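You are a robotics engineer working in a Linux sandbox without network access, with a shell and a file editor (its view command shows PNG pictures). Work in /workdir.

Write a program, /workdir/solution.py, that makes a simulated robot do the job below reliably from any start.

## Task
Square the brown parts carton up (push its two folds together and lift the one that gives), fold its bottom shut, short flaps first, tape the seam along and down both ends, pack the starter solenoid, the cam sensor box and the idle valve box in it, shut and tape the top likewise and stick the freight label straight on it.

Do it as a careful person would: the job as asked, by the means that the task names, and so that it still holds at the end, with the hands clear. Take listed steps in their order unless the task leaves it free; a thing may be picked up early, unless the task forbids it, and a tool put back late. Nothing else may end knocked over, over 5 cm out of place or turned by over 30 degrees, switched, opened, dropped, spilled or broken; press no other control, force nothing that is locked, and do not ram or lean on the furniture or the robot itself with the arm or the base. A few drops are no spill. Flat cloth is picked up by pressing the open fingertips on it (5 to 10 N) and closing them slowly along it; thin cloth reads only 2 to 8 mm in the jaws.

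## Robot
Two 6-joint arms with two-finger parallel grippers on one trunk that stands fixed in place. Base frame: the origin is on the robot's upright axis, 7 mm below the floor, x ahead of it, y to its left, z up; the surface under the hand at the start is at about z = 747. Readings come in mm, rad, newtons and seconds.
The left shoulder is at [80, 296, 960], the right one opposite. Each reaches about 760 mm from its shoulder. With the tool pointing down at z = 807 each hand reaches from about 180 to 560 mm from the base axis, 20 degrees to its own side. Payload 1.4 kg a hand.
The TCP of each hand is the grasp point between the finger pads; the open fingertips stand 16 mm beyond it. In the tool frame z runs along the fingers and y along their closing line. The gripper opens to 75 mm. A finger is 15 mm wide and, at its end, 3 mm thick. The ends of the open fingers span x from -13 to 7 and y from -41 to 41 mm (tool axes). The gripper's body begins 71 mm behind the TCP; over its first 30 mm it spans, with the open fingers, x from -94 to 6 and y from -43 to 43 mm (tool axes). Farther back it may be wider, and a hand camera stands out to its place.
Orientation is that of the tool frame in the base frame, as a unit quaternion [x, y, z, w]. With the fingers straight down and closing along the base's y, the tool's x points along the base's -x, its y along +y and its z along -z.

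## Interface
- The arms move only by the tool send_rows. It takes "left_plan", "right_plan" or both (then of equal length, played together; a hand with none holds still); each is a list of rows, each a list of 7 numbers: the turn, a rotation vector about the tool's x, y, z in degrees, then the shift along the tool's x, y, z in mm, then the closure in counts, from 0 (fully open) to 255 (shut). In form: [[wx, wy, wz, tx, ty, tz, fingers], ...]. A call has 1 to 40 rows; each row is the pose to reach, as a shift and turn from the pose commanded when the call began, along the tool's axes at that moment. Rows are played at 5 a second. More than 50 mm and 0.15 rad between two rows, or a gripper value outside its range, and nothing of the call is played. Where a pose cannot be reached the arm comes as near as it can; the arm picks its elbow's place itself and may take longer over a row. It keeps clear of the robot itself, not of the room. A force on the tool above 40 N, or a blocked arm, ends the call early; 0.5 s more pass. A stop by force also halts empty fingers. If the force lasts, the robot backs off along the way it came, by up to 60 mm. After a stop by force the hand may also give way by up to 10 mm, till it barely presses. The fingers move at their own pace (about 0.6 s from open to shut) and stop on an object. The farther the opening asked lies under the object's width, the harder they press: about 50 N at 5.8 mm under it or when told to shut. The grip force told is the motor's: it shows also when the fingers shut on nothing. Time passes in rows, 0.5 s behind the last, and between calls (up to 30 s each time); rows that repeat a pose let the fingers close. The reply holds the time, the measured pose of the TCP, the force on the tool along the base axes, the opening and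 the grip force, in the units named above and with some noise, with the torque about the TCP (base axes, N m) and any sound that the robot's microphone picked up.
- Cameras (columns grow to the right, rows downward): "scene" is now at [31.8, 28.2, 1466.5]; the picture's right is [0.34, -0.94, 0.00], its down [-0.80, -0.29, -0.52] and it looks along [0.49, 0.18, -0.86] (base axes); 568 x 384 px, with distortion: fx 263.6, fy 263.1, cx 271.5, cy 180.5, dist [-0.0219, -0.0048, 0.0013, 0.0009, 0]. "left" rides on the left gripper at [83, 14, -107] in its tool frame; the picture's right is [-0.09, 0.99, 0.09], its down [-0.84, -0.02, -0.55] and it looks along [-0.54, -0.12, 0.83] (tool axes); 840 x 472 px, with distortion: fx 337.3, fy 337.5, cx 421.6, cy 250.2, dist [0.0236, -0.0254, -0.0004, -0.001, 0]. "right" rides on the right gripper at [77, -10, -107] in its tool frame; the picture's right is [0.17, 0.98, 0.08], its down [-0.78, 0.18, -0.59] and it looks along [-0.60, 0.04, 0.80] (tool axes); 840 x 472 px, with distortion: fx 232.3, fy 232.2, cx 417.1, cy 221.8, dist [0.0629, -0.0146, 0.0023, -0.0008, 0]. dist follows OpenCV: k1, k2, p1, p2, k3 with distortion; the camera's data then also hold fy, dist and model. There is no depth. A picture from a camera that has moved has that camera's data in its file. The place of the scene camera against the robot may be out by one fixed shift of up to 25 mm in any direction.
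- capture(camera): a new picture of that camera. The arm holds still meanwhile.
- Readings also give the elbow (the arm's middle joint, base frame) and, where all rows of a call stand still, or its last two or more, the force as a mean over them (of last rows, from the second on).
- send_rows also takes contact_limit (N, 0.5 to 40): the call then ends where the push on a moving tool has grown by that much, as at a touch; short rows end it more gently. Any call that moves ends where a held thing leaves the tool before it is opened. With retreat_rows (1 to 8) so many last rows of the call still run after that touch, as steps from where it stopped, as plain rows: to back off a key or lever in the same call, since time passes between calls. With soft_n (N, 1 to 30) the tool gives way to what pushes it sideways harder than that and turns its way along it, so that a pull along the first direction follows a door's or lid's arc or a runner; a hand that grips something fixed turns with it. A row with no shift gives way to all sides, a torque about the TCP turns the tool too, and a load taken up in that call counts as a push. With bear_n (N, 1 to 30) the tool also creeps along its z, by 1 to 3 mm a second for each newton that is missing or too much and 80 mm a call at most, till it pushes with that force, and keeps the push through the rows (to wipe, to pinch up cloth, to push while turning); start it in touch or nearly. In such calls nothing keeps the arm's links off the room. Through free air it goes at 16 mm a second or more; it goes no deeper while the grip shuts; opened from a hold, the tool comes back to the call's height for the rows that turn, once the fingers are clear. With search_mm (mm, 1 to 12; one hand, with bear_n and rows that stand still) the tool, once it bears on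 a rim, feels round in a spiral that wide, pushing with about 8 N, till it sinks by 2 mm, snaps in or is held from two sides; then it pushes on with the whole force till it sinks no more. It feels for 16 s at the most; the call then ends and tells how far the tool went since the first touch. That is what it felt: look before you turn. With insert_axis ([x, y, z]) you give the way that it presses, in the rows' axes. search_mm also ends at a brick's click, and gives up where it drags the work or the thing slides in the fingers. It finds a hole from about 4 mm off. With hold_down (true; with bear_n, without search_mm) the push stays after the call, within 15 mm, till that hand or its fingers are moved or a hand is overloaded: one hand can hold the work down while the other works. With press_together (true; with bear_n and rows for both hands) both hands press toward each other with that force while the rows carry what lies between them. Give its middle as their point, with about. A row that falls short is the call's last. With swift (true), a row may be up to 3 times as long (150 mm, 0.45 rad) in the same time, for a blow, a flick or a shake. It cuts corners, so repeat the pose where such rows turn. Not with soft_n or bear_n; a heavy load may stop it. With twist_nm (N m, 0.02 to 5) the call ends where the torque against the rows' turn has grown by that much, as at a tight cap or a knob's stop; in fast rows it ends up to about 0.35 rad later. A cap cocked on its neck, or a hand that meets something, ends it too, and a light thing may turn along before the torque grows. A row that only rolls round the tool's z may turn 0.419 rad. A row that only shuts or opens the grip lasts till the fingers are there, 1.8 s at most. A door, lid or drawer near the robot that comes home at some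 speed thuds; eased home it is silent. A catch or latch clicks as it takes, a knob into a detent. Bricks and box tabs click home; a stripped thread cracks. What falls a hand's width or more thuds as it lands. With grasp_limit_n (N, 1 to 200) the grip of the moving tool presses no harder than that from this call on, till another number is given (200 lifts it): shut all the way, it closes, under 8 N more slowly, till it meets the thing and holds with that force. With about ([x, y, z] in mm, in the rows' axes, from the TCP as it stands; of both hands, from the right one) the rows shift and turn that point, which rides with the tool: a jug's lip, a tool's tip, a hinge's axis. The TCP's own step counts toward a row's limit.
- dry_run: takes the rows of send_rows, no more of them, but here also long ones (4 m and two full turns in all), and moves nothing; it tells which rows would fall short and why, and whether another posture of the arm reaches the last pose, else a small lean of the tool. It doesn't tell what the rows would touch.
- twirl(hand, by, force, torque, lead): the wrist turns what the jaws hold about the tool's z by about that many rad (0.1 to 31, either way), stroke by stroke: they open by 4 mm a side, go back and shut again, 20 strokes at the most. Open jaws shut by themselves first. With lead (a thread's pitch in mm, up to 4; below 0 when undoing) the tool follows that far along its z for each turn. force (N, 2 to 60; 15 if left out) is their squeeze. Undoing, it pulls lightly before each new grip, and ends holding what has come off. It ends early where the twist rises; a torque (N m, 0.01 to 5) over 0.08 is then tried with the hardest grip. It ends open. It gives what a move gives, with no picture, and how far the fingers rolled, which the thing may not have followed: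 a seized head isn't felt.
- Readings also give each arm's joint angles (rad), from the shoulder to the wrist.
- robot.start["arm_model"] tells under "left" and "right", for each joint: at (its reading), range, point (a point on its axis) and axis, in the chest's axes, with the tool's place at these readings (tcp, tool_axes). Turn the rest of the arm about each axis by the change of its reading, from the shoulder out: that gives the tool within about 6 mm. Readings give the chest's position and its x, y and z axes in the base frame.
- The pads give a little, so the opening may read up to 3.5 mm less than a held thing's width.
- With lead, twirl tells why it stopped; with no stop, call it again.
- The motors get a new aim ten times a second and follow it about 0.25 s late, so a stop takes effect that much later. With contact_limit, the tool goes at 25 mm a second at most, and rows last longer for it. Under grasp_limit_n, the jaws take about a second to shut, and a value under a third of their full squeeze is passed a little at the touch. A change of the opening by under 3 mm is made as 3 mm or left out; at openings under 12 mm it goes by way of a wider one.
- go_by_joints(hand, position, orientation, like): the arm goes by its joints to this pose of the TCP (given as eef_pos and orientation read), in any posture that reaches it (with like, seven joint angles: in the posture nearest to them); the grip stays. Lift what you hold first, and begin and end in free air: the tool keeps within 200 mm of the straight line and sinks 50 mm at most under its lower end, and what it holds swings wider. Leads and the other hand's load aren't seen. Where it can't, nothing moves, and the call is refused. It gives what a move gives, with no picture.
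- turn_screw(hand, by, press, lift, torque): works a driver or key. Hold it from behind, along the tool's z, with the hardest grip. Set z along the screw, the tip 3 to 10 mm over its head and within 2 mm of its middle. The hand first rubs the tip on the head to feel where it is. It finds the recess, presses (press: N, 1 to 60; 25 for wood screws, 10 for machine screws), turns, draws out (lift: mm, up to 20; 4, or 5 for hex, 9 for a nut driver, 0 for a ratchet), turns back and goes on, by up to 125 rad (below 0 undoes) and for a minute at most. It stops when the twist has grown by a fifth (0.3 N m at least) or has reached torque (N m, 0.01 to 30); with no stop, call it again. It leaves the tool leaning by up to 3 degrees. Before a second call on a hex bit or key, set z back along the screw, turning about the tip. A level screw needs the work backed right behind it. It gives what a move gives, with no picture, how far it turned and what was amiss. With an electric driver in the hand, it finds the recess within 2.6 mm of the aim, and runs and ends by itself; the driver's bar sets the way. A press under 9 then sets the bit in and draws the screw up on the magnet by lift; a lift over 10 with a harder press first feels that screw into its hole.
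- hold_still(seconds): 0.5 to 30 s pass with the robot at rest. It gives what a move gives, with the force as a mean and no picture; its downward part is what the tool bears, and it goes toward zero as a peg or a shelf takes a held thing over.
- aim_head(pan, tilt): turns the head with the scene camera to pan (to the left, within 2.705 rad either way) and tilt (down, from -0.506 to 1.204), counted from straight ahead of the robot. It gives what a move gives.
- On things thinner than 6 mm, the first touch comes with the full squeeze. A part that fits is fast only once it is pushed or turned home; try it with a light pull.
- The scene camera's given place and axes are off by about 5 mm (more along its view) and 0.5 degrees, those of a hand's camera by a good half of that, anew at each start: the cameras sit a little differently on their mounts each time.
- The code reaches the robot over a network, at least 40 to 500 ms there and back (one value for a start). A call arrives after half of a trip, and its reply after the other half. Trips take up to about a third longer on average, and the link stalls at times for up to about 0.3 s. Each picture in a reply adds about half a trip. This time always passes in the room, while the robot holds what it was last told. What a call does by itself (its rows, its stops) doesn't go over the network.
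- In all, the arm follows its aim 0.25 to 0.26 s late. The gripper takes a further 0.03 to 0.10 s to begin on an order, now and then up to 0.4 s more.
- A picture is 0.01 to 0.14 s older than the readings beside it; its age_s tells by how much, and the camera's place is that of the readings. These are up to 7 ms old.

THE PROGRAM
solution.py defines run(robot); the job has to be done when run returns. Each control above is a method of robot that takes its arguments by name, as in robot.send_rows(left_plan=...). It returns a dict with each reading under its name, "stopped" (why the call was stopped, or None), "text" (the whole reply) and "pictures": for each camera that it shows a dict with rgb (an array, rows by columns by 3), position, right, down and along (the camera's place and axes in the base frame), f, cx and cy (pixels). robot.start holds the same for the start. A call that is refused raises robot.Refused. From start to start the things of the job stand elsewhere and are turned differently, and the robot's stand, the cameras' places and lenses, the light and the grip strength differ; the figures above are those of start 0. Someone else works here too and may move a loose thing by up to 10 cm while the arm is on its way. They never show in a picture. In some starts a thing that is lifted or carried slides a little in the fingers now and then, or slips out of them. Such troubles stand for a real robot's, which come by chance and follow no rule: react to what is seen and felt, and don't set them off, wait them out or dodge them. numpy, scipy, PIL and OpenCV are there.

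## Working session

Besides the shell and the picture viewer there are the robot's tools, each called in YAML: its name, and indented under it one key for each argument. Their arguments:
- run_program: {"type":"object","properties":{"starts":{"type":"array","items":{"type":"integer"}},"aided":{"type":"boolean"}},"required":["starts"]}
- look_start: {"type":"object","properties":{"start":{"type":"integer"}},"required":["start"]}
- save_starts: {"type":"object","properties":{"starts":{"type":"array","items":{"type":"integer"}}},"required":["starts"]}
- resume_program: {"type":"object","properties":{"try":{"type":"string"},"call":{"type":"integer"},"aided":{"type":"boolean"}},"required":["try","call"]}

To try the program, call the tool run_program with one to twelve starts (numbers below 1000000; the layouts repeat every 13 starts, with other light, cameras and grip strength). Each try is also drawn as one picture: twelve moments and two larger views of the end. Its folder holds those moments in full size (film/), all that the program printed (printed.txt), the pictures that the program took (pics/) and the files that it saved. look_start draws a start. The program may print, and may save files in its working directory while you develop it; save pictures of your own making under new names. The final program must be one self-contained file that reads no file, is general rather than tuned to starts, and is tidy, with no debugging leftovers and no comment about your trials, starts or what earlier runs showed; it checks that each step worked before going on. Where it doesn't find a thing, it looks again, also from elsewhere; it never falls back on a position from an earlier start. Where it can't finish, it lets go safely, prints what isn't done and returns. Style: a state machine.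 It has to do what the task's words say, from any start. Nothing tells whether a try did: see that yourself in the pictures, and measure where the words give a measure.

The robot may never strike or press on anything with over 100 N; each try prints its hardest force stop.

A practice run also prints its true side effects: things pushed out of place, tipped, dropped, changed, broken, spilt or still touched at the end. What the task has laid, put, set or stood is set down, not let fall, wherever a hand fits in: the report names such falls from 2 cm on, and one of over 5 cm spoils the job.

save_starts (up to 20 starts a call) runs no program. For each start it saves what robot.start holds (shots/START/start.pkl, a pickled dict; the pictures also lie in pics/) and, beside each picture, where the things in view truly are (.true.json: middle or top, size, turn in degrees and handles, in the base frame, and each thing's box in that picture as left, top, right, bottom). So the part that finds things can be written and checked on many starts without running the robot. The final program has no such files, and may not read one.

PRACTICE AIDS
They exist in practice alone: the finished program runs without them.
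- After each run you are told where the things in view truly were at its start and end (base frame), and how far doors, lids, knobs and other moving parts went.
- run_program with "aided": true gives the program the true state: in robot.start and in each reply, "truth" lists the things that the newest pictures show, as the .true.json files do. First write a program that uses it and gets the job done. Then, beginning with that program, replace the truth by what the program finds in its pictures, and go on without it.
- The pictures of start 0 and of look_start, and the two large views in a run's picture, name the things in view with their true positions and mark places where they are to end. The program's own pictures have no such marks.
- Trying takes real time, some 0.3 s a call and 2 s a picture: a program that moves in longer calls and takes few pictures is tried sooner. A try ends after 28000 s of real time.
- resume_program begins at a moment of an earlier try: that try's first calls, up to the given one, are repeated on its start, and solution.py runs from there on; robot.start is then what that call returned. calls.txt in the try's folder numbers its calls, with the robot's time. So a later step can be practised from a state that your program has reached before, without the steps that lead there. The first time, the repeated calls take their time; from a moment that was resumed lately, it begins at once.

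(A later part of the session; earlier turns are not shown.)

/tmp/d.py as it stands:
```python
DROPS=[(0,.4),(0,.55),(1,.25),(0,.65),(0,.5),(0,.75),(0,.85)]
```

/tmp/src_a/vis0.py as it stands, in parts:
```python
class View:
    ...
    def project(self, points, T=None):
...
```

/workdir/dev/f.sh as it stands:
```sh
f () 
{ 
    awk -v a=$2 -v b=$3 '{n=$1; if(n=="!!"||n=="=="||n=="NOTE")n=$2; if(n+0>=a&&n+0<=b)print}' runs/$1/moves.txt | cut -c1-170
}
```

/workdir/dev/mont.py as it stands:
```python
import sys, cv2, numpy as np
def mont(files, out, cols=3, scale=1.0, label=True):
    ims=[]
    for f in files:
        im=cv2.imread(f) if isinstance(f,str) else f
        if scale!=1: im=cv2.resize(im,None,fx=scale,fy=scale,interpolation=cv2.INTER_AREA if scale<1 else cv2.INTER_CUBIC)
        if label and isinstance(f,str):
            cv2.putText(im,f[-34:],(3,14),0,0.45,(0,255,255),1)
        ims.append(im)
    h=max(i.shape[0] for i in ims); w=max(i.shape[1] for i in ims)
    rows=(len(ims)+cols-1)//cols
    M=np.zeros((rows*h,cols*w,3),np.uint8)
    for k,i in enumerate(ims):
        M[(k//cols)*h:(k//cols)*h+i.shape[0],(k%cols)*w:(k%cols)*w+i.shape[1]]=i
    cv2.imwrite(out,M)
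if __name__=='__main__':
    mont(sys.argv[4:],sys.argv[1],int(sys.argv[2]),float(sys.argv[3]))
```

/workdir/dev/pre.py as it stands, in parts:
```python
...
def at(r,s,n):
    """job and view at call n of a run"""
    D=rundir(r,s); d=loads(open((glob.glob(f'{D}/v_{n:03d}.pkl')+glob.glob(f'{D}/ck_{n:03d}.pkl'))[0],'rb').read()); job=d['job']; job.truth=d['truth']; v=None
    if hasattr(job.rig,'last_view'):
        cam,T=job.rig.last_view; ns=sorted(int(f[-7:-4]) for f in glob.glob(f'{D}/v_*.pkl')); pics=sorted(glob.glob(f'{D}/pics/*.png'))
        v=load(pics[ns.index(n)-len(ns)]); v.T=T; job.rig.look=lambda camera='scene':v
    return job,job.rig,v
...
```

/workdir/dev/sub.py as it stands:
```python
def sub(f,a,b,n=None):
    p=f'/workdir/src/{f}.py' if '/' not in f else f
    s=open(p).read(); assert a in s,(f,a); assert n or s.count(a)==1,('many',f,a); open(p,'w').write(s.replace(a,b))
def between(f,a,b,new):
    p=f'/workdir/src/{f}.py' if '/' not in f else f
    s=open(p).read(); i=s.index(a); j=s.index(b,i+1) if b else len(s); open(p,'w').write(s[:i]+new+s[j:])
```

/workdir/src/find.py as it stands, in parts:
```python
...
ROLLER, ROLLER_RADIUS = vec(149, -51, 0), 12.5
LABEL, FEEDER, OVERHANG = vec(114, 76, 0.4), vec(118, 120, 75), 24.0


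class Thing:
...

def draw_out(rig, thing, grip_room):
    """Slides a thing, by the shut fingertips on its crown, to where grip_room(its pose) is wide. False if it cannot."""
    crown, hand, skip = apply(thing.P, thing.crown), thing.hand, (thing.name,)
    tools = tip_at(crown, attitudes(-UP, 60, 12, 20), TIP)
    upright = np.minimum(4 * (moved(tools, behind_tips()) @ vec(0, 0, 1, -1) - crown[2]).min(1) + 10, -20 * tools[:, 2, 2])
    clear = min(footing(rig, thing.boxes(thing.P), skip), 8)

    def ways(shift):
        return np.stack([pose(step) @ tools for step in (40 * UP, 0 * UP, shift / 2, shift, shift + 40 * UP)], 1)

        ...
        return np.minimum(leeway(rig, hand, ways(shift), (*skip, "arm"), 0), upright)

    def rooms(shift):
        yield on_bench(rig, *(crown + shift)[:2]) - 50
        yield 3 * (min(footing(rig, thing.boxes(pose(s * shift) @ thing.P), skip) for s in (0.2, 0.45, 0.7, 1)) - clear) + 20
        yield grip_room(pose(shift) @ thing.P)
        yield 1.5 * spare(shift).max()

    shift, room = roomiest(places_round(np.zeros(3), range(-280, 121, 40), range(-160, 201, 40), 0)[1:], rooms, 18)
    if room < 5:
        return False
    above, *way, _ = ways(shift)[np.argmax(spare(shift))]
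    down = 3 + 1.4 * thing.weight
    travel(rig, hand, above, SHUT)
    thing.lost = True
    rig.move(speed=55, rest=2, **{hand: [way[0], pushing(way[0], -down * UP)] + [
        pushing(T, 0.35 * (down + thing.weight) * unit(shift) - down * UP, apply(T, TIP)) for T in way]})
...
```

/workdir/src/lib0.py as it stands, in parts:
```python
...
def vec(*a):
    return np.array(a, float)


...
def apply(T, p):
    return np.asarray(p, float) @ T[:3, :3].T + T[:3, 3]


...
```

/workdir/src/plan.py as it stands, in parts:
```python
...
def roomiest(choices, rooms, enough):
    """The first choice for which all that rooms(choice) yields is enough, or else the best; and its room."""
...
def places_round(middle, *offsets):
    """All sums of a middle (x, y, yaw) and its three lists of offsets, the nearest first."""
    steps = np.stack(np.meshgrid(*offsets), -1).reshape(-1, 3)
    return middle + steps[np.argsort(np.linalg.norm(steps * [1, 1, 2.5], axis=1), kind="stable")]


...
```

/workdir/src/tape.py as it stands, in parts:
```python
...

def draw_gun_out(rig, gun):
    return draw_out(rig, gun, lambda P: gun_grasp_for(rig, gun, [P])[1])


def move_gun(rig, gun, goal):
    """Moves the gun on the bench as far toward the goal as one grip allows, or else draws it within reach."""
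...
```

```bash
cd /workdir && cat src/job.py; cat dev/wrap.py; cat dev/x_drop.py
```

```text
class Job:
    """The state machine. A state does one step, checks it, and is entered again after a trouble."""
    STEPS = {"calibrate": "finding the arms' and the cameras' errors",
             "find_things": "finding the things",
             "make_room": "making room round the carton",
             "square": "squaring the carton up",
             "stand": "standing the carton bottom up",
             "fold_bottom_short": "folding the short bottom flaps",
             "fold_bottom_long": "folding the long bottom flaps",
             "tape_bottom": "taping the bottom",
             "turn_over": "turning the carton over",
             "pack": "packing the parts",
             "fold_top_short": "folding the short top flaps",
             "fold_top_long": "folding the long top flaps",
             "tape_top": "taping the top",
             "stick_label": "sticking the label on",
             "put_gun_back": "putting the tape gun back"}
    TRIES = 6

    def __init__(self, robot):
        self.rig, self.troubles = Rig(robot), (Failed, robot.Refused)
        self.state, self.tries = "calibrate", 0
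        self.gun, self.feeder, self.parts, self.packed = Gun(), Feeder(), new_parts(), []
        self.carton = self.before = self.gun_home = self.taped = self.label = None
        self.bottom_brightness = -np.inf

    def look(self, *others):
        return relook(self.rig, self.carton, *others)

    def work(self, action, *args):
        """Does something to the carton, and makes sure by a look that it has taken."""
        self.before = self.carton.at(self.carton.K)
        action(self.rig, self.carton, *args)
        if self.look(self.before):
            raise Failed("the carton looks as it did before")

    def settle(self, move, rooms, poses, enough=12):
        """Moves the carton, in as many goes as it takes, to one of the poses at which rooms(carton) are wide."""
        for go in range(6):
            room = min(rooms(self.carton))
            if room > enough:
                return
            goal, best = roomiest(poses, lambda K: rooms(self.carton.at(K)), 16)
            if room > max(min(best - 2, enough) - 2 * go, 0):
                return
            move(self.rig, self.carton, goal)
            self.look()
        raise Failed("the carton does not come to where the hands can work on it")

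    def poses_round(self, middle, *offsets):
        return [self.carton.placed(*place) for place in places_round(vec(*middle), *offsets)]

    def calibrate(self):
        self.rig.swing(**PARK)
        self.rig.robot.aim_head(pan=-0.1, tilt=1.05)
        calibrate(self.rig)
        self.rig.room = fixtures(self.rig.table)
        return "find_things"

    def find_things(self):
        rig = self.rig
        sight = survey(rig)
        seek(rig, Leaflet(), *sight)
        if not seek(rig, self.gun, *sight):
            find(rig, self.gun)
        self.carton, self.gun_home = find_flat_carton(rig, *sight), self.gun.P
        for thing in (self.feeder, *self.parts[::-1]):
            if not seek(rig, thing, *sight):
                find(rig, thing)
        return "make_room"

    def make_room(self):
        rig, gun = self.rig, self.gun
        right_gun(rig, gun)
        stand = gun_stand(rig, gun)
        for _ in range(5):
            if apart(gun.P, stand) > 30:
                move_gun(rig, gun, stand)
        park(rig)
        for part in self.parts:
            if box_gap(moved(part.P, part.balls()), self.carton.boxes()) < 30:
                restage(rig, part, part.grasp(0, 0))
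        self.look()
        return "square"

    def look_at_walls(self):
        self.look(*[opened(self.rig, front_of(self.carton), angle) for angle in (2, 25, 45, 65, 86)])

    def square(self):
        rig, carton = self.rig, self.carton
        if self.tries:
            self.look_at_walls()
        if carton.square < 10:
            shifts = places_round(np.zeros(3), range(-100, 101, 20), range(-140, 101, 20), range(-40, 41, 8))
            self.settle(drag, squaring_rooms(rig, carton), [carton.shifted(*shift) for shift in shifts])
        if carton.square < 70:
            square_up(rig, carton, 1 + 0.06 * (self.tries % 3))
            self.look_at_walls()
        if carton.square < 70:
            raise Failed("the carton has not stayed open")
        return "stand"

    def stand(self):
        rig, carton = self.rig, self.carton
        if carton.K[2, 2] < 0.5:
            goals, clear = standing_places(rig), min(footing(rig, carton.boxes()) - 5, 0)
            self.settle(drag, lambda there: (footing(rig, there.boxes()) - clear, carry_plan(rig, there, goals)[0]),
                        [carton.K @ pose(along * UP) for along in (-40, 40, -70, 70, -100)], 0)
            self.work(carry, *goals)
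        return "fold_bottom_short"

    def bend_short(self, end, side):
        """After a trouble, one long flap or the other is held out of the short one's way."""
        if self.carton.flaps(end)[side] < 15:
            self.work(bend, end, side, LONG_SIDES[self.tries % 2] if self.tries else None)

    def fold_bottom_short(self):
        for side in SHORT_SIDES:
            goals = standing_places(self.rig)
            if min(apart(self.carton.K, goal) for goal in goals) > 90:
                self.work(carry, *goals)
            self.bend_short(BOTTOM, side)
            if self.carton.bottom[side] < 70:
                self.work(tuck, side)
        return "fold_bottom_long"

    def ready_for_tape(self, end, move, enough=12):
        poses = self.poses_round((480, -105, 144), range(-60, 61, 20), range(-60, 61, 20), range(-8, 9, 4))
        self.settle(move, lambda there: taping_rooms(self.rig, there, end), poses, enough)

    def fold_long(self, end, move):
        for side in sorted(LONG_SIDES, key=lambda side: -self.carton.flaps(end)[side]):
            if self.carton.flaps(end).min() < 15:
                self.ready_for_tape(end, move)
            if self.carton.flaps(end)[side] < 15:
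                self.work(bend, end, side)
            press_shut(self.rig, self.carton, end, side)
            self.look()

    def fold_bottom_long(self):
        self.fold_long(BOTTOM, carry)
        return "tape_bottom"

    def tape(self, end):
        rig, gun, carton = self.rig, self.gun, self.carton
        ready_gun(rig, gun)
        if self.taped != end:
            self.ready_for_tape(end, tow if carton.flaps(end).min() < 60 else drag, 3)
            self.before = carton.at(carton.K)
            G = tape(rig, carton, gun, end)
            self.taped = end
            travel(rig, "right", pose(50 * UP) @ gun.P @ G)
            lay_gun(rig, gun, gun.P, G)
        self.look()
        if carton.flaps(end).min() < 60 or seam_gapes(rig, carton):
            carton.flaps(end)[1::2], self.taped = rest_angle(89), None
            raise Failed("the tape does not hold the flaps shut")

    def tape_bottom(self):
        self.tape(BOTTOM)
        return "turn_over"

    def stands_open(self):
        """The carton's outline is the same both ways up, but its inside is much darker than its taped bottom."""
        rig, carton = self.rig, self.carton
        if abs(carton.K[2, 2]) < 0.5:
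            return False
        brightness = upper_brightness(rig, carton)
        self.bottom_brightness = max(self.bottom_brightness, brightness)
        if (brightness < self.bottom_brightness - 0.5) != (carton.K[2, 2] < 0):
            carton.become(rig, carton.at(carton.K @ pose(-FLAP * UP) @ turn(Y, 180)))
        return carton.K[2, 2] < 0

    def turn_over(self):
        rig, carton = self.rig, self.carton
        if self.stands_open():
            return "pack"
        if carton.K[2, 2] > 0.5:
            poses = self.poses_round((395, -75, -5), range(-40, 21, 20), range(-80, 41, 20), (-10, 0, 10))
            self.settle(drag, lambda there: rolling_rooms(rig, there, self.parts), poses)
        Ks, ways, room = roll_choices(rig, carton)
        if room <= 0:
            raise Failed("the hands have no room to turn the carton over")
        self.before = carton.at(Ks[len(Ks) // 2 * (carton.K[2, 2] > 0.5)])
        roll_over(rig, carton, Ks, ways)
        self.look(self.before)
        if not self.stands_open():
            raise Failed("the carton has slipped from the fingers")
        return "pack"

    def pack(self):
        rig = self.rig
        if len(self.packed) == len(self.parts):
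            return "fold_top_short"
        part = self.parts[len(self.packed)]
        if part.lost:
            find(rig, part)
        poses = self.poses_round((395, -75, -5), range(-40, 21, 20), range(-60, 41, 20), (-10, 0, 10))
        self.settle(tow, lambda there: packing_rooms(rig, there, self.parts[len(self.packed):]), poses, 5 + 3 * self.tries)

        def plan(takes):
            return way_in(rig, self.carton, part, self.packed, takes)

        G, way, room = plan(lambda G: pick_room(rig, part, part.P, G)[0])
        if pick_room(rig, part, part.P, G[None])[0][0] < 12 or room < 4:
            wanted, _, best = plan(lambda G: np.full(len(G), 99))
            if pick_room(rig, part, part.P, wanted[None])[0][0] < 12:
                restage(rig, part, wanted)
                G, way, room = plan(lambda G: pick_room(rig, part, part.P, G)[0])
        if room < -6:
            raise Failed(f"the {part.name} has no way into the carton")
        put_in(rig, self.carton, part, G, way)
        self.packed.append(part)
        self.look()
        return "pack"

    def fold_top_short(self):
        rig, carton = self.rig, self.carton
        if carton.top[1::2].max() < 15:
            poses = self.poses_round((445, -105, -75), range(-40, 41, 20), range(-60, 41, 20), (-10, 0, 5))
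            self.settle(tow, lambda there: latching_rooms(rig, there), poses)
            for side in SHORT_SIDES:
                self.bend_short(TOP, side)
                if carton.top[side] < 45:
                    self.work(push_down, TOP, side)
            self.work(latch)
        return "fold_top_long"

    def fold_top_long(self):
        self.fold_long(TOP, tow)
        return "tape_top"

    def tape_top(self):
        self.tape(TOP)
        return "stick_label"

    def stick_label(self):
        if self.label is None:
            if self.tries:
                find(self.rig, self.feeder)
            self.label = lay_label(self.rig, self.carton, self.feeder)
        self.look()
        rub_label(self.rig, self.label)
        self.look()
        return "put_gun_back"

    def put_gun_back(self):
        rig, gun = self.rig, self.gun
        right_gun(rig, gun)
        for _ in range(5):
            if apart(gun.P, self.gun_home) > 30:
                move_gun(rig, gun, self.gun_home)
        park(rig)
        find(rig, gun)
        if np.linalg.norm((gun.P - self.gun_home)[:3, 3]) > 30 or apart(gun.P, self.gun_home) > 90:
            raise Failed("the tape gun does not lie as it did")
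        return "done"

    def withdraw(self):
        """Sets down what the hands hold, lets go, and parks the arms."""
        rig = self.rig
        rig.grip(rows=6, **{hand: arm.grip for hand, arm in rig.arms.items()})
        for hand, arm in rig.arms.items():
            if arm.seat is not None and rig.opening(hand) > 1.2:
                seat = arm.seat
                if apart(rig.tool(hand), seat) > 70:
                    travel(rig, hand, pose(45 * UP) @ seat, skip=("carton",) * (arm.weight == 0))
                rig.move(speed=60, rest=2, **{hand: seat})
            arm.take()
            if np.abs(rig.joints(hand) - PARK[hand]).max() > 0.1:
                rig.grip(options={"grasp_limit_n": 200}, **{hand: closure(rig.opening(hand) + 20)})
                back_off(rig, hand)
            for thing in rig.things.values():
                if thing.name not in rig.room and hand == thing.hand:
                    thing.lay(rig, thing.P)
                    thing.lost = True
            park(rig, hand)

    def step(self):
        """Runs the present state once. False when it has failed too often."""
        try:
            if self.tries and self.carton is not None:
                self.withdraw()
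                self.look(*[self.before] * (self.before is not None))
            self.state, self.tries, self.before = getattr(self, self.state)(), 0, None
        except self.troubles as trouble:
            print(f"Trouble in {self.STEPS[self.state]}: {trouble}.")
            self.tries += 1
        return self.tries < self.TRIES

    def run(self):
        while self.state != "done":
            if not self.step():
                return self.give_up()
        print("The carton is packed, taped and labelled.")

    def give_up(self):
        try:
            self.withdraw()
        except self.troubles as trouble:
            print(f"The hands could not be drawn clear: {trouble}.")
        print("Not done: " + ", ".join(list(self.STEPS.values())[list(self.STEPS).index(self.state):]) + ".")


def run(robot):
    Job(robot).run()
import pickle, base64, io, sys, time, traceback, zlib
np.set_printoptions(precision=1,suppress=True,linewidth=170)
def log(*a,f='log.txt'):
    with open(f,'a') as o: print(*a,file=o)
    if f=='log.txt': log(*a,f='moves.txt')
def I(a): return '['+' '.join(str(int(round(x))) for x in a)+']'
class Spy:
    def __init__(s,robot,n=0):
        s.r=robot; s.n=n; s.start=robot.start; s.Refused=robot.Refused; s.truth={}; s.fresh=set(); s.eat(robot.start)
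    def eat(s,r):
        s.fresh=set()
        for t in r.get('truth') or []:
            k=t['name'].replace('brown parts carton ','').replace('brown parts ',''); s.truth[k]=t; s.fresh.add(k)
    def __getattr__(s,name):
        def f(**k):
            r=getattr(s.r,name)(**k); s.n+=1; s.eat(r)

            ex=[l for l in r['text'].split('\n') if not l.startswith(('left_','right_','chest','head pan','clock','taken','stops so far','stopped in','heard: rip','heard: snap')) and 'joints allow' not in l]
            if ex: log('NOTE',s.n,ex)
            return r
        return f
def angles(sp):
    ab=lambda k:''.join(w[0] for w in k.split()[:2])
    c=sp.truth.get('carton') if 'carton' in sp.fresh else None
    w=[(180-sp.truth[k]['now'] if k[0]=='b' else sp.truth[k]['now']) for k in sorted(sp.fresh) if k.endswith('wall')]
    return (f"W={w[-1]:.0f} " if w else '')+' '.join(f"{ab(k)}={sp.truth[k]['now']:.0f}" for k in sorted(sp.fresh,key=lambda k:k.split()[::-1]) if k.endswith('flap') and abs(sp.truth[k]['now'])>1.5)+(f" |{I(c['centre'])} y{c['yaw']:.0f} t{c['tilt']}" if c else '')
Job.taped=None; Gun.rest=(0,0); Gun.crown=vec(30,2,26); Job.bottom_brightness=-np.inf; Thing.lost=False; Arm.adrift=False; Arm.shunned=()
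class Pk(pickle.Pickler):
    def persistent_id(s,o):
        if isinstance(o,Spy): return 'SPY'
        if isinstance(o,type) and issubclass(o,Exception): return 'Failed'
        if isinstance(o,type) and globals().get(o.__name__) is o: return o.__name__
        if isinstance(o,np.ndarray) and o.size>100000: return 'NONE'
class Uk(pickle.Unpickler):
    def persistent_load(s,k): return globals().get(k)
def dumps(o):
    b=io.BytesIO(); Pk(b).dump(o); return zlib.compress(b.getvalue())
def loads(b): return Uk(io.BytesIO(zlib.decompress(b))).load()
def checkpoint(job,tag='ck'): open(f'{tag}_{SPY.n:03d}.pkl','wb').write(dumps(dict(job=job,n=SPY.n,truth=SPY.truth)))
def around(owner,name):
    def deco(w):
        f=globals()[name] if owner is None else getattr(owner,name)
        g=lambda *a,**k:w(f,*a,**k)
        if owner is None: globals()[name]=g
        else: setattr(owner,name,g)
    return deco
def caller(n=2):
    return '<'.join([f.name for f in traceback.extract_stack()[::-1] if f.name not in ('<lambda>','_','caller','play','move','swing','grip','go','look','survey','work')][:n])
def P3(P): return I([*P[:2,3],heading(P[:3,0])])
@around(Rig,'play')
def _(f,rig,paths,*a,**k):
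    try: return f(rig,paths,*a,**k)
    finally: log(' ',SPY.n,caller(),*[f"{h[0]}{I(rig.tool(h)[:3,3])} d{I((rig.tool(h)-rig.aim(h))[:3,3])} r{I(np.degrees(rotvec(rig.tool(h)[:3,:3]@rig.aim(h)[:3,:3].T)))} F{I(rig.reading[h+'_ft_force'])} o{rig.opening(h):.1f}" for h in paths],*rig.heard,f='moves.txt')
@around(Rig,'look')
def _(f,rig,camera='scene'):
    v=f(rig,camera); rig.last_view=(camera,v.T); checkpoint(JOB,'v'); return v
SHARES=[]
@around(None,'fit_outline')
def _(f,*a,**k):
    r=f(*a,**k); SHARES.append(r[1]); return r
@around(Job,'look')
def _(f,job,*others):
    c=job.carton; K=c.K; del SHARES[:]; r='X'
    try: r=f(job,*others); return r
    finally:
        log(SPY.n,' seen',r,P3(c.K),'d',I([*(c.K-K)[:2,3],wrap(heading(c.K[:3,0])-heading(K[:3,0]))]),round(c.square),I(c.bottom if c.K[2,2]>-.5 else c.top),I(100*np.array(SHARES[-1-len(others):])),'|',angles(SPY)); checkpoint(job)
@around(Job,'step')
def _(f,job):
    log('==',SPY.n,job.state,job.tries,round(job.rig.reading['clock']),'s cpu',round(time.process_time())); checkpoint(job); return f(job)
def tinfo(t):
    x=SPY.truth.get({'gun':'red tape gun','feeder':'freight label'}.get(t.name,t.name)); return f"T{I([*x['centre'],x['yaw'],x['tilt']])}" if x else ''
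@around(Thing,'locate')
def _(f,t,*a):
    r=f(t,*a); log(SPY.n,' locate',t.name,r and P3(t.P),round(t.scale,2),round(float(t.plainness),2),tinfo(t)); return r
@around(Gun,'locate')
def _(f,t,*a):
    r=f(t,*a)
    if t.rest[1]: log(SPY.n,' fallen',r,t.rest,P3(t.P),tinfo(t))
    return r
@around(Thing,'confirm')
def _(f,t,*a):
    P=t.P; del SHARES[:]
    try: return f(t,*a)
    finally: log(SPY.n,' confirm',t.name,P3(P),P3(t.P),round(t.scale,2),round(max(SHARES,default=0),2),tinfo(t))
@around(None,'grasp_seen')
def _(f,rig,t,G):
    r=f(rig,t,G); log(SPY.n,' grasp',r[:3,3]-G[:3,3],np.degrees(rotvec(r[:3,:3]@G[:3,:3].T)),SHARES[-1:] and round(SHARES[-1],2)); return r
@around(None,'roomiest')
def _(f,*a):
    r=f(*a)
    if 'standing' not in caller(3): log(SPY.n,' place',caller(1),P3(r[0]) if r[0].ndim==2 else I(r[0]),round(r[1]))
    return r
@around(Stroke,'go')
def _(f,s,*keys):
    r=f(s,*keys); log('    roller',I(keys[-1]),I(s.roller()),f='moves.txt'); return r
def _trace(name):
    @around(None,name)
    def _(f,*a,**k):
        log(SPY.n,name,*[P3(x) if isinstance(x,np.ndarray) and x.shape==(4,4) else x for x in a[2:4] if isinstance(x,int) or isinstance(x,np.ndarray) and x.shape==(4,4)]); return f(*a,**k)
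for _n in 'steady press_shut drag square_up carry bend tuck push_down move_gun tape roll_over restage put_in tow latch lay_label rub_label seek_all_over roll_gun draw_out'.split(): _trace(_n)
@around(Failed,'__init__')
def _(f,e,*a): f(e,*a); log('!!',SPY.n,a[0][:110],'@',caller(4))
def run(robot):
    global SPY,JOB
    if 'CK' in globals():
        d=loads(base64.b64decode(CK)); SPY=Spy(robot,d['n']); SPY.truth={**d['truth'],**SPY.truth}; JOB=d['job']; JOB.rig.robot=SPY; JOB.troubles=(Failed,robot.Refused); JOB.tries=0
    else: SPY=Spy(robot); JOB=Job(SPY)
    try:
        if 'main' in globals(): return main(JOB)
        if 'CK' in globals() and JOB.carton is not None: JOB.look()
        if 'UNTIL' in globals():
            JOB.TRIES=globals().get('TRIES',2)
            while JOB.state not in (UNTIL,'done') and JOB.step(): pass
        else: JOB.run()
    except Exception as e: log('CRASH',' < '.join(f'{f.name}:{f.line[:70]}' for f in traceback.extract_tb(e.__traceback__)[:0:-1] if f.name not in ('_','<lambda>')),repr(e))
    log('END',SPY.n,JOB.state,round(JOB.rig.reading['clock']),'s cpu',round(time.process_time())); checkpoint(JOB)
@around(None,'route')
def _(f,rig,hand,goal,skip,width):
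    try: return f(rig,hand,goal,skip,width)
    except Failed:
        q=np.array([rig.joints(hand),goal]); names=[*rig.room,'arm']
        log('   route',*q,{n:I(g) for n in names for g in [clearance(rig,hand,q,[m for m in names if m!=n],width)] if g.min()<25}); checkpoint(JOB,'route'); raise
def main(job):
    rig,gun=job.rig,job.gun; arm=rig.arms['right']; job.look()
    def recover():
        for k in range(4):
            try:
                job.withdraw(); job.look(); ready_gun(rig,gun); log('@@ RECOVERED',k,SPY.n); return True
            except job.troubles as e: log('@@ trouble',e)
    for place,share in DROPS:
        try:
            lift_gun(rig,gun,TAPING_GRASP); rig.move(right=pose(70*UP)@gun.P@TAPING_GRASP)
            a=rig.joints('right'); b=arm.joints(gun_at(seam(job.carton),*(FIRST_HALF[0],SECOND_HALF[-1])[place])@TAPING_GRASP)[0]
            travel(rig,'right',a+share*(b-a)); rig.grip(right=OPEN); arm.take(); rig.grip(right=SHUT); log('@@ DROP',SPY.n,place,share)
        except job.troubles as e: log('@@ trouble',e)
        if not recover(): return
```

```bash
cd /workdir && cat > /tmp/e.py <<'EOF'
exec(open('/workdir/dev/sub.py').read())
sub('find','''def draw_out(rig, thing, grip_room):
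    """Slides a thing, by the shut fingertips on its crown, to where grip_room(its pose) is wide. False if it cannot."""''','''def draw_out(rig, thing, grip_room, shifts=INWARD):
    """Slides a thing, by the shut fingertips on its crown, to where grip_room(its pose) is wide. False if it cannot."""''')
sub('find','roomiest(places_round(np.zeros(3), range(-280, 121, 40), range(-160, 201, 40), 0)[1:], rooms, 18)','roomiest(shifts, rooms, 18)')
sub('find','''vec(118, 120, 75), 24.0
''','''vec(118, 120, 75), 24.0
INWARD = places_round(np.zeros(3), range(-280, 121, 40), range(-160, 201, 40), 0)[1:]
''')
sub('tape','''def draw_gun_out(rig, gun):
''','''def draw_gun_out(rig, gun):
    """Draws the gun within reach. On edge it would only roll, so then it is drawn over to one side."""
    if gun.rest[1] % 180:
        return draw_out(rig, gun, lambda P: np.inf, np.outer((-70, 70), gun.P[:3, 2]))
''')
EOF
python3 /tmp/e.py && cat src/plan.py && echo 'DROPS=[(1,.5),(0,.55),(1,.25),(0,.7),(1,.75)]' > /tmp/d.py && ./mk runs/099_start86/ck_191.pkl /tmp/d.py dev/x_drop.py
```

```text
OTHER = {"left": "right", "right": "left"}
ASIDE = (rot(UP, np.arange(0, 360, 2))[:, None] @ rot(Y, (0, 15, 30, 50)) @ X).reshape(-1, 3).T


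def fixtures(table):
    """The bench, the robot's own shelf and mast, and the room on the left in which the rack stands, as boxes."""
    return {"bench": [(pose([600, 0, table - 100]), (1200, 2400, 200))],
            "robot": [(pose([-50, 0, 800]), (400, 824, 204)), (pose([-20, 0, 1200]), (140, 140, 700))],
            "rack": [(pose([0, 760, 1000]), (960, 400, 2000)), (pose([0, 660, 1000]), (270, 400, 2000))]}


def tool_balls(arm, width=None):
    return np.vstack([hand_balls(75 * (1 - arm.grip / 255) if width is None else width), arm.held])


def clearance(rig, hand, q, skip=(), width=None):
    """How far the arm, at each of the postures q, stays from the room and from the other arm."""
    arm, other = rig.arms[hand], rig.arms[OTHER[hand]]
    balls = arm_balls(arm, q, tool_balls(arm, width))
    gap = box_gap(balls, [box for name, boxes in rig.room.items() if name not in skip for box in boxes])
    if "arm" in skip:
        return gap
    return np.minimum(gap, ball_gap(balls, arm_balls(other, rig.joints(other.hand), tool_balls(other))))


def leeway(rig, hand, ways, skip=(), width=None):
    """For each way (a series of tool poses) the least room to spare: mm of clearance, or 0.01 rad in a joint."""
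    q, margin = rig.arms[hand].joints(ways)
    for posture in rig.arms[hand].shunned:
        margin = np.minimum(margin, 3 * np.abs(q - posture).max(-1) - 0.3)
    spare = 100 * margin.min(-1)
    good = np.flatnonzero(spare > 0)
    for part in np.array_split(good, 1 + len(good) * q.shape[1] // 1500):
        if len(part):
            spare[part] = np.minimum(spare[part], clearance(rig, hand, q[part], skip, width).min(-1))
    return spare


def handiest(rig, ways, width, room, complaint, liking=0.0, hands=HANDS, skip=("carton", "arm")):
    """The hand and the way that leave most room, no way counting for more than its own `room`."""
    spare = np.array([np.minimum(leeway(rig, hand, ways, skip, width), room) for hand in hands])
    if spare.max() <= 0:
        raise Failed(complaint)
    hand, way = np.unravel_index(np.argmax(np.where(spare > 0, spare + liking, -1e9)), spare.shape)
    return hands[hand], ways[way]


def swept(rig, hand, ways, width):
    """The balls of an arm along each of these ways."""
    return arm_balls(rig.arms[hand], rig.arms[hand].joints(ways)[0], hand_balls(width))


def route(rig, hand, goal, skip, width):
    """Postures that lead the arm to `goal` clear of the room: straight if it can, else by one or two detours."""
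    start, chance = rig.joints(hand), np.random.default_rng(0)
    ends = clearance(rig, hand, np.array([start, goal]), skip, width)

    def clear(q, berth):
        wanted = np.minimum(ends[0] - 3 + berth * np.abs(q - start).max(1), ends[1] - 3 + berth * np.abs(q - goal).max(1))
        return clearance(rig, hand, q, skip, width) >= np.minimum(wanted, berth)

    def free(a, b, berth):
        q = np.linspace(a, b, 8 + int(25 * np.abs(b - a).max()))
        return clear(q[3::5], berth).all() and clear(q, berth).all()

    def length(*way):
        return np.linalg.norm(np.diff([start, *way, goal], axis=0), axis=1).sum()

    for berth, count in ((22, 150), (20, 500), (14, 500), (8, 800)):
        if free(start, goal, berth):
            return [goal]
        stops = start + chance.choice([0, 0.3, 0.5, 0.7, 1, 0, 1], (count, 1)) * (goal - start)
        stops += chance.uniform(0.1, 0.8, (count, 1)) * (0.6 * chance.normal(size=(count, 6)) - vec(0, 1, 0, 0, 0, 0))
        stops = np.clip(stops, JOINT_LO + 0.15, JOINT_HI - 0.15)
        firsts, lasts = [], []
        for q in sorted(stops[clear(stops, berth)], key=length):
            first, last = free(start, q, berth), free(q, goal, berth)
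            if first and last:
                return [q, goal]
            firsts, lasts = firsts + [q] * int(first), lasts + [q] * int(last)
        pairs = [(a, b) for a in firsts for b in lasts]
        for a, b in sorted((pairs[k] for k in chance.permutation(len(pairs))[:600]), key=lambda pair: length(*pair)):
            if free(a, b, berth):
                return [a, b, goal]
    raise Failed(f"the {hand} arm finds no clear way")


def travel(rig, hand, goal, grip=None, skip=(), rest=1):
    """Takes a hand through free air to a tool pose or a posture."""
    arm = rig.arms[hand]
    if goal.ndim == 2:
        goal, margin = arm.joints(goal)
        if margin < -0.03:
            raise Failed(f"a pose is out of the {hand} hand's reach")
    grip = arm.grip if grip is None else grip
    way = route(rig, hand, goal, skip, 75 * (1 - grip / 255))
    rig.swing(rest=rest, grips={hand: grip}, **{hand: way})


def descend(rig, hand, T):
    """Lowers an open hand on to a thing."""
    rig.move(speed=55, rest=2, **{hand: [pose(45 * UP) @ T, T]})
    if (rig.tool(hand) - T)[2, 3] > 14:
        rig.arms[hand].shun(T)
        rig.move(**{hand: pose(60 * UP) @ T})
        raise Failed(f"something is in the {hand} hand's way")


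def park(rig, *hands):
    for hand in hands or HANDS:
        if np.abs(rig.joints(hand) - PARK[hand]).max() > 0.1:
            travel(rig, hand, PARK[hand])
        if rig.arms[hand].adrift:
            rig.anchor(hand)


def footing(rig, boxes, skip=("carton",)):
    """How far these boxes, as one body, stay beside or above everything on the bench."""
    own = (corners(boxes) @ ASIDE).max(0)
    return min(((corners([box]) @ ASIDE).min(0) - own).max()
               for name, others in rig.room.items() if name not in ("bench", *skip) for box in others)


def roomiest(choices, rooms, enough):
    """The first choice for which all that rooms(choice) yields is enough, or else the best; and its room."""
    best = (-np.inf, None)
    for choice in choices:
        least = np.inf
        for room in rooms(choice):
            least = min(least, room)
            if least <= best[0]:
                break
        else:
            best = (least, choice)
        if best[0] >= enough:
            break
    return best[1], best[0]


def places_round(middle, *offsets):
    """All sums of a middle (x, y, yaw) and its three lists of offsets, the nearest first."""
    steps = np.stack(np.meshgrid(*offsets), -1).reshape(-1, 3)
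    return middle + steps[np.argsort(np.linalg.norm(steps * [1, 1, 2.5], axis=1), kind="stable")]


def attitudes(direction, spread, step=12.0, rolls=20):
    """Tool attitudes, at every roll, whose fingers point within `spread` degrees of a direction."""
    R = frame(direction, np.cross(direction, [0.31, 0.17, 0.9]) + 1e-3 * Y)
    leans = [rot(rot(UP, a) @ X, lean) for lean in np.arange(0, spread + 1e-6, step)
             for a in np.linspace(0, 360, max(1, round(360 * sind(lean) / step)), endpoint=False)]
    return (R @ np.array(leans)[:, None] @ rot(UP, np.arange(0, 360, rolls))).reshape(-1, 3, 3)


def back_off(rig, hand):
    """Draws a hand out of wherever it is, by the first way that the arm can go."""
    T, homeward = rig.tool(hand), unit((fk(hand, PARK[hand]) - rig.tool(hand))[:3, 3])
    for first in (-45 * T[:3, 2], 30 * UP, 30 * homeward):
        for then in (50 * UP, 25 * UP + 25 * homeward, 0 * UP):
            way = np.array([T, pose(first) @ T, pose(first + then) @ T])
            if rig.margin(hand, way).min() > -0.02 and first[2] > -5:
                return rig.move(speed=80, **{hand: list(way)})
```

resume_program:
  try: "099_start86"
  call: 191
  aided: true

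```text
start 86: the program ran to its end; ended at 527 s after 46 calls; force stops 0; side effects: none; picture: runs/101_start86/film.png
truly, at the start (base frame, mm): brown parts carton middle [378.0, -123.0, 734.0], turned -96.0 degrees; starter solenoid middle [320.0, 281.0, 756.0], turned 68.0 degrees; brown parts carton inside top [334.0, -118.0, 816.0], turned -96.0 degrees; cam sensor box middle [309.0, 148.0, 752.0], turned 46.0 degrees; idle valve box middle [412.0, 137.0, 757.0], turned 110.0 degrees; freight label middle [549.0, 137.0, 808.0], turned -69.0 degrees; brown parts carton left bottom flap middle [295.0, -79.0, 741.0], turned to 0.0 degrees (shut 90.0, open 0.0); label feeder middle [574.0, 146.0, 770.0], turned -69.0 degrees; brown parts carton front bottom flap middle [287.0, -113.0, 734.0], turned to 0.0 degrees (shut 90.0, open 0.0); brown parts carton left wall middle [382.0, -88.0, 741.0], turned to 2.0 degrees (shut 90.0, open 0.0); brown parts carton back bottom flap middle [271.0, -272.0, 744.0], turned to 0.0 degrees (shut 90.0, open 0.0); brown parts carton left top flap middle [469.0, -97.0, 741.0], turned to 0.0 degrees (shut 90.0, open 0.0); brown parts carton front top flap middle [469.0, -132.0, 734.0], turned to 0.0 degrees (shut 90.0, open 0.0); brown parts carton back wall middle [362.0, -282.0, 744.0], turned to 178.0 degrees (shut 90.0, open 0.0); brown parts carton back top flap middle [453.0, -291.0, 744.0], turned to 0.0 degrees (shut 90.0, open 0.0)
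truly, at the end (base frame, mm): brown parts carton middle [536.0, 70.0, 864.0], turned 161.0 degrees; starter solenoid middle [320.0, 281.0, 756.0], turned 68.0 degrees; brown parts carton inside top [510.0, -7.0, 909.0], turned 161.0 degrees; cam sensor box middle [309.0, 148.0, 752.0], turned 46.0 degrees; idle valve box middle [412.0, 139.0, 757.0], turned 111.0 degrees; freight label middle [549.0, 137.0, 808.0], turned -69.0 degrees; red tape gun middle [422.0, -283.0, 760.0], turned -177.0 degrees; brown parts carton back top flap middle [478.0, -84.0, 773.0], turned to -1.3 degrees (shut 90.0, open 0.0); brown parts carton back wall middle [478.0, -83.0, 864.0], turned to 92.4 degrees (shut 90.0, open 0.0); brown parts carton back bottom flap middle [488.0, -54.0, 942.0], turned to 47.9 degrees (shut 90.0, open 0.0); brown parts carton left top flap middle [618.0, -44.0, 777.0], turned to 0.0 degrees (shut 90.0, open 0.0); brown parts carton left wall middle [618.0, -44.0, 864.0], turned to 87.6 degrees (shut 90.0, open 0.0); leaflet middle [776.0, -247.0, 865.0], turned -92.0 degrees; brown parts carton left bottom flap middle [580.0, -29.0, 912.0], turned to 88.7 degrees (shut 90.0, open 0.0); brown parts carton right bottom flap middle [435.0, 17.0, 912.0], turned to 88.7 degrees (shut 90.0, open 0.0); brown parts carton right top flap middle [397.0, 31.0, 777.0], turned to -0.1 degrees (shut 90.0, open 0.0)
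truly, parts that move: brown parts carton left bottom flap turns from 90 (shut) to 0 (open) degrees: 0 at the start, -5.5 to 154.4 on the way, 88.7 at the end; brown parts carton front bottom flap turns from 90 (shut) to 0 (open) degrees: 0 at the start, -0.2 to 87 on the way, 44.2 at the end; brown parts carton left wall turns from 90 (shut) to 0 (open) degrees: 2 at the start, 2 to 135 on the way, 87.6 at the end; brown parts carton back bottom flap turns from 90 (shut) to 0 (open) degrees: 0 at the start, -3 to 90.3 on the way, 47.9 at the end; brown parts carton left top flap turns from 90 (shut) to 0 (open) degrees: 0 at the start, 0 to 0 on the way, 0 at the end; brown parts carton front top flap turns from 90 (shut) to 0 (open) degrees: 0 at the start, 0 to 4.7 on the way, 0.8 at the end; brown parts carton back wall turns from 90 (shut) to 0 (open) degrees: 178 at the start, 45 to 178 on the way, 92.4 at the end; brown parts carton back top flap turns from 90 (shut) to 0 (open) degrees: 0 at the start, -1.5 to 1.9 on the way, -1.3 at the end
```

```bash
cd /workdir && grep -E '^@@|^!!|fallen|draw_out|roll_gun|END|CRASH|NOTE' runs/101*/log.txt | cut -c1-170
```

```text
@@ DROP 200 1 0.5
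!! 207 the gun is no longer where it was @ confirm<lift_gun<move_gun<ready_gun
@@ trouble the gun is no longer where it was
213  fallen True (-7, 90) [375 -226 141] T[354 -220 810 137 90]
213 roll_gun
213  place roll_gun [480 -520 40] 13
!! 217 the fingers missed the tape gun's handle @ lift_gun<roll_gun<right_gun<ready_gun
@@ trouble the fingers missed the tape gun's handle
222  fallen True (20.8, -90) [397 -187 -157] T[366 -183 811 -129 90]
222 roll_gun
222 draw_out
222  place draw_out [28 -64 0] 30
227  fallen True (20.8, -180) [437 -277 -176] T[419 -277 760 -176 174]
227 roll_gun
227  place roll_gun [520 -440 -120] 18
!! 229 the gun is no longer where it was @ confirm<lift_gun<roll_gun<right_gun
@@ trouble the gun is no longer where it was
235  fallen True (20.8, -180) [438 -283 -176] T[421 -281 760 -177 175]
235 roll_gun
235  place roll_gun [520 -440 -120] 18
!! 237 the gun is no longer where it was @ confirm<lift_gun<roll_gun<right_gun
@@ trouble the gun is no longer where it was
```

```bash
cd /workdir && ls runs/101_start86/*.pkl | xargs -n1 basename | tr '\n' ' '; cat runs/101_start86/log.txt | grep -E 'locate|confirm|fallen' | cut -c1-150; cat /tmp/a.py; cat dev/pre.py
```

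```text
ck_192.pkl ck_205.pkl ck_212.pkl ck_222.pkl ck_234.pkl v_192.pkl v_194.pkl v_205.pkl v_207.pkl v_212.pkl v_213.pkl v_215.pkl v_222.pkl v_227.pkl v_229.pkl v_234.pkl v_235.pkl v_237.pkl 194  confirm gun [430 -570 32] [431 -571 33] 1.0 0.74 T[424 -565 761 32 0]
205  locate gun [493 -315 116] 1.0 0.57 T[354 -220 810 137 90]
!! 207 the gun is no longer where it was @ confirm<lift_gun<move_gun<ready_gun
207  confirm gun [493 -315 116] [493 -315 116] 1.0 0.0 T[354 -220 810 137 90]
213  locate gun [458 -291 130] 1.0 0.73 T[354 -220 810 137 90]
213  fallen True (-7, 90) [375 -226 141] T[354 -220 810 137 90]
215  confirm gun [375 -226 141] [389 -200 -169] 1.0 0 T[371 -207 809 -176 90]
222  locate gun [458 -160 -168] 1.0 0.65 T[366 -183 811 -129 90]
222  fallen True (20.8, -90) [397 -187 -157] T[366 -183 811 -129 90]
227  locate gun False 1.0 0.98 T[419 -277 760 -176 174]
227  fallen True (20.8, -180) [437 -277 -176] T[419 -277 760 -176 174]
!! 229 the gun is no longer where it was @ confirm<lift_gun<roll_gun<right_gun
229  confirm gun [437 -277 -176] [437 -277 -176] 1.0 0 T[420 -278 760 -177 176]
235  locate gun False 1.0 0.48 T[421 -281 760 -177 175]
235  fallen True (20.8, -180) [438 -283 -176] T[421 -281 760 -177 175]
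!! 237 the gun is no longer where it was @ confirm<lift_gun<roll_gun<right_gun
237  confirm gun [438 -283 -176] [438 -283 -176] 1.0 0 T[422 -283 760 -177 176]
exec(open('/workdir/dev/pre.py').read())
import re
ims=[]; V=[]
_a=Gun.agreement
def ag(*a):
    r=_a(*a); V.append(r); return r
Gun.agreement=ag
cases=[(83,6,192),(92,6,194),(92,6,196),(84,44,231),(91,44,233),(91,44,235),(99,83,220),(99,79,231)]
more=[(r,s,int(next(l for l in open(D+'/log.txt') if 'locate gun' in l).split()[0])) for r in (93,99) for D in sorted(glob.glob(f'/workdir/runs/{r:03d}_*')) for s in [int(D.split('start')[1])]]
for r,s,n in cases+more:
    job,rig,v=at(r,s,n); gun=job.gun; del V[:]
    sight=survey(rig) if rig.last_view[0]=='scene' else (v,against_bench(v,rig.table,*job.truth["red tape gun"]["centre"][:2],200),hidden_by_arms(rig,v))
    t=time.time(); ok=seek(rig,gun,*sight); T=job.truth.get('red tape gun')
    print(r,s,n,ok,gun.rest,ok and P3(gun.P),T and I([*T['centre'][:2],T['yaw']]),'share',round(max(V)[1],2),round(time.time()-t,1))
    if (r,s,n) in cases:
        c=gun.P[:3,3]; p=v.project(np.array([c],float))[0]; d=np.linalg.norm(c-v.T[:3,3]); h=190*v.K[0,0]/d*1.1
        M=np.array([[150/h,0,150-150/h*p[0]],[0,150/h,150-150/h*p[1]]]); im=cv2.warpAffine(np.ascontiguousarray(v.rgb[...,::-1]),M,(300,300),flags=cv2.INTER_CUBIC)
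        for so in (gun.handle,gun.roll,gun.roller,gun.plate):
            px=v.project(apply(gun.P,so).reshape(-1,3))@M[:,:2].T+M[:,2]; cv2.polylines(im,[cv2.convexHull(px.astype(np.int32))],True,(255,255,0),1)
        ims.append(im)
cv2.imwrite('/tmp/m.jpg',np.vstack([np.hstack(ims[i:i+4]) for i in range(0,len(ims),4)]))
import os,json,glob,sys,time
for _f in ['src/'+m for m in 'lib0 vis0 rig calib model plan see find fold tape turn pack top label job'.split()]: exec(compile(open(f'/workdir/{_f}.py').read(),f'/workdir/{_f}.py','exec'))
_w=open('/workdir/dev/wrap.py').read()
exec(compile(_w if 'WRAP' in globals() else _w.split("@around(Rig,'play')")[0],'/workdir/dev/wrap.py','exec'))
sys.path.insert(0,'/workdir/dev')
from mont import mont
LAY=pickle.load(open('/workdir/dev/lay.pkl','rb')); LS=[0,1,2,3,4,5,6,7,9,10,11,12]
def load(f):
    d=json.load(open(f[:-4]+'.json')); d['rgb']=cv2.imread(f)[...,::-1]; return View(d)
def loadsnap(f):
    v=View.__new__(View); v.__dict__.update(pickle.load(open(f[:-4]+'.pkl','rb'))); v.rgb=cv2.imread(f)[...,::-1].copy(); return v
def overlay(view,solids,scale=2,col=(0,255,255),im=None):
    if im is None: im=cv2.resize(view.rgb[...,::-1],None,fx=scale,fy=scale,interpolation=cv2.INTER_CUBIC)
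    for p in view.project(np.concatenate(solids)[:,0]): cv2.circle(im,tuple(np.round((p+.5)*scale-.5).astype(int).tolist()),int(scale>2),col,-1)
    return im
def world(s):
    """job with things found from the data run 078"""
    d=pickle.load(open(f'/workdir/runs/078_start{s}/ck_cal.pkl','rb'))
    class R: start=pickle.load(open('/workdir/shots/8/start.pkl','rb')); Refused=KeyboardInterrupt
    job=Job(R); rig=job.rig
    for h in HANDS: rig.arms[h].__dict__.update(d['rig']['arms'][h])
    for k in ('reading','scene_error','table'): setattr(rig,k,d['rig'][k])
    rig.room=fixtures(rig.table)
    p=np.concatenate(pickle.load(open('/workdir/dev/inl.pkl','rb'))[s]); p=p[cKDTree(p).query_ball_point(p,35,return_length=True)>=5][:,:2]+rig.scene_error[:2]; rig.outline=cv2.convexHull(p.astype(np.float32))
    v=loadsnap(glob.glob(f'/workdir/runs/078_start{s}/s_*_m.png')[0]); rig.look=lambda camera='scene':v
    job.state=job.find_things(); del rig.look
    return job
def rundir(r,s=None): return sorted(glob.glob(f'/workdir/runs/{r:03d}_start{"*" if s is None else s}'))[0]
def at(r,s,n):
    """job and view at call n of a run"""
    D=rundir(r,s); d=loads(open((glob.glob(f'{D}/v_{n:03d}.pkl')+glob.glob(f'{D}/ck_{n:03d}.pkl'))[0],'rb').read()); job=d['job']; job.truth=d['truth']; v=None
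    if hasattr(job.rig,'last_view'):
        cam,T=job.rig.last_view; ns=sorted(int(f[-7:-4]) for f in glob.glob(f'{D}/v_*.pkl')); pics=sorted(glob.glob(f'{D}/pics/*.png'))
        v=load(pics[ns.index(n)-len(ns)]); v.T=T; job.rig.look=lambda camera='scene':v
    return job,job.rig,v
def P3(P): return I([*P[:2,3],heading(P[:3,0])])
_world=world
def world(s): return loads(open('/workdir/runs/079_start8/ck_046.pkl','rb').read())['job'] if s==8 else _world(s)
```

```bash
cd /workdir && cat > /tmp/b.py <<'EOF'
exec(open('/workdir/dev/pre.py').read())
ims=[]
R,S=int(sys.argv[1]),int(sys.argv[2])
for n in map(int,sys.argv[3:]):
    job,rig,v=at(R,S,n); gun=job.gun; T=job.truth['red tape gun']
    c=np.array(T['centre'],float); p=v.project(np.array([c],float))[0]; d=np.linalg.norm(c-v.T[:3,3]); h=min(230*v.K[0,0]/d*1.1,420)
    M=np.array([[180/h,0,180-180/h*p[0]],[0,180/h,180-180/h*p[1]]]); im=cv2.warpAffine(np.ascontiguousarray(v.rgb[...,::-1]),M,(360,360),flags=cv2.INTER_CUBIC)
    for so in (gun.handle,gun.roll,gun.roller,gun.plate):
        px=v.project(apply(gun.P,so).reshape(-1,3))@M[:,:2].T+M[:,2]; cv2.polylines(im,[cv2.convexHull(px.astype(np.int32))],True,(255,255,0),1)
    cv2.putText(im,str(n),(5,20),0,.6,(0,255,255),2); ims.append(im)
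while len(ims)%4: ims.append(0*ims[0])
cv2.imwrite('/tmp/m.jpg',np.vstack([np.hstack(ims[i:i+4]) for i in range(0,len(ims),4)]))
EOF
python3 /tmp/b.py 101 86 205 207 213 215 222 227 229 237; . dev/f.sh; f 101_start86 199 217 | cut -c1-150
```

```text
  199 main<run r[510 -196 996] d[14 4 25] r[2 -5 -1] F[0 1 0] o74.8
  200 main<run r[509 -195 996] d[13 5 25] r[2 -5 0] F[0 0 0] o0.0
  201 withdraw<recover l[347 445 1007] d[4 -1 1] r[0 0 0] F[0 0 0] o0.0 r[509 -195 996] d[13 5 25] r[2 -5 0] F[0 0 0] o0.0
  202 withdraw<recover r[508 -195 995] d[12 5 24] r[1 -4 0] F[-1 0 -1] o20.0
  203 back_off<withdraw r[475 -198 1074] d[0 -1 -1] r[0 0 0] F[0 1 0] o20.0
  204 travel<park r[165 -605 1007] d[0 0 1] r[0 0 0] F[1 -1 2] o20.0
205  locate gun [493 -315 116] 1.0 0.57 T[354 -220 810 137 90]
205  seen 0 [493 -87 153] d [10 27 5] 86 [88 47 88 47] [32] |  |[520 -18 864] y153 t90
205  place gun_stand [430 -570 32] 22
205 move_gun [430 -570 32]
  206 travel<lift_gun r[522 -337 826] d[1 0 3] r[0 0 0] F[0 0 0] o55.0
!! 207 the gun is no longer where it was @ confirm<lift_gun<move_gun<ready_gun
207  confirm gun [493 -315 116] [493 -315 116] 1.0 0.0 T[354 -220 810 137 90]
  208 withdraw<recover l[347 445 1007] d[4 -1 1] r[0 0 0] F[1 1 0] o0.0 r[522 -337 826] d[1 0 3] r[0 0 0] F[-1 0 0] o55.0
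  209 withdraw<recover r[522 -337 826] d[1 0 3] r[0 0 0] F[-2 1 -2] o75.0
  210 back_off<withdraw r[505 -349 904] d[2 2 -2] r[0 0 0] F[2 0 -1] o75.0
  211 travel<park r[165 -607 1007] d[0 -2 0] r[0 0 0] F[0 -1 -1] o75.0
212  seen 0 [493 -87 153] d [0 0 0] 86 [88 47 88 47] [92] |  |[520 -18 864] y153 t90
212 seek_all_over
213  locate gun [458 -291 130] 1.0 0.73 T[354 -220 810 137 90]
213  fallen True (-7, 90) [375 -226 141] T[354 -220 810 137 90]
213 roll_gun
213  place roll_gun [480 -520 40] 13
  214 travel<lift_gun r[416 -259 820] d[0 -1 3] r[0 0 0] F[0 0 0] o55.0
215  confirm gun [375 -226 141] [389 -200 -169] 1.0 0 T[371 -207 809 -176 90]
  216 descend<lift_gun r[441 -192 759] d[2 -2 3] r[0 0 0] F[0 0 0] o55.0
  217 lift_gun<roll_gun r[440 -192 757] d[0 -1 1] r[0 0 0] F[0 0 0] o0.0
!! 217 the fingers missed the tape gun's handle @ lift_gun<roll_gun<right_gun<ready_gun
```

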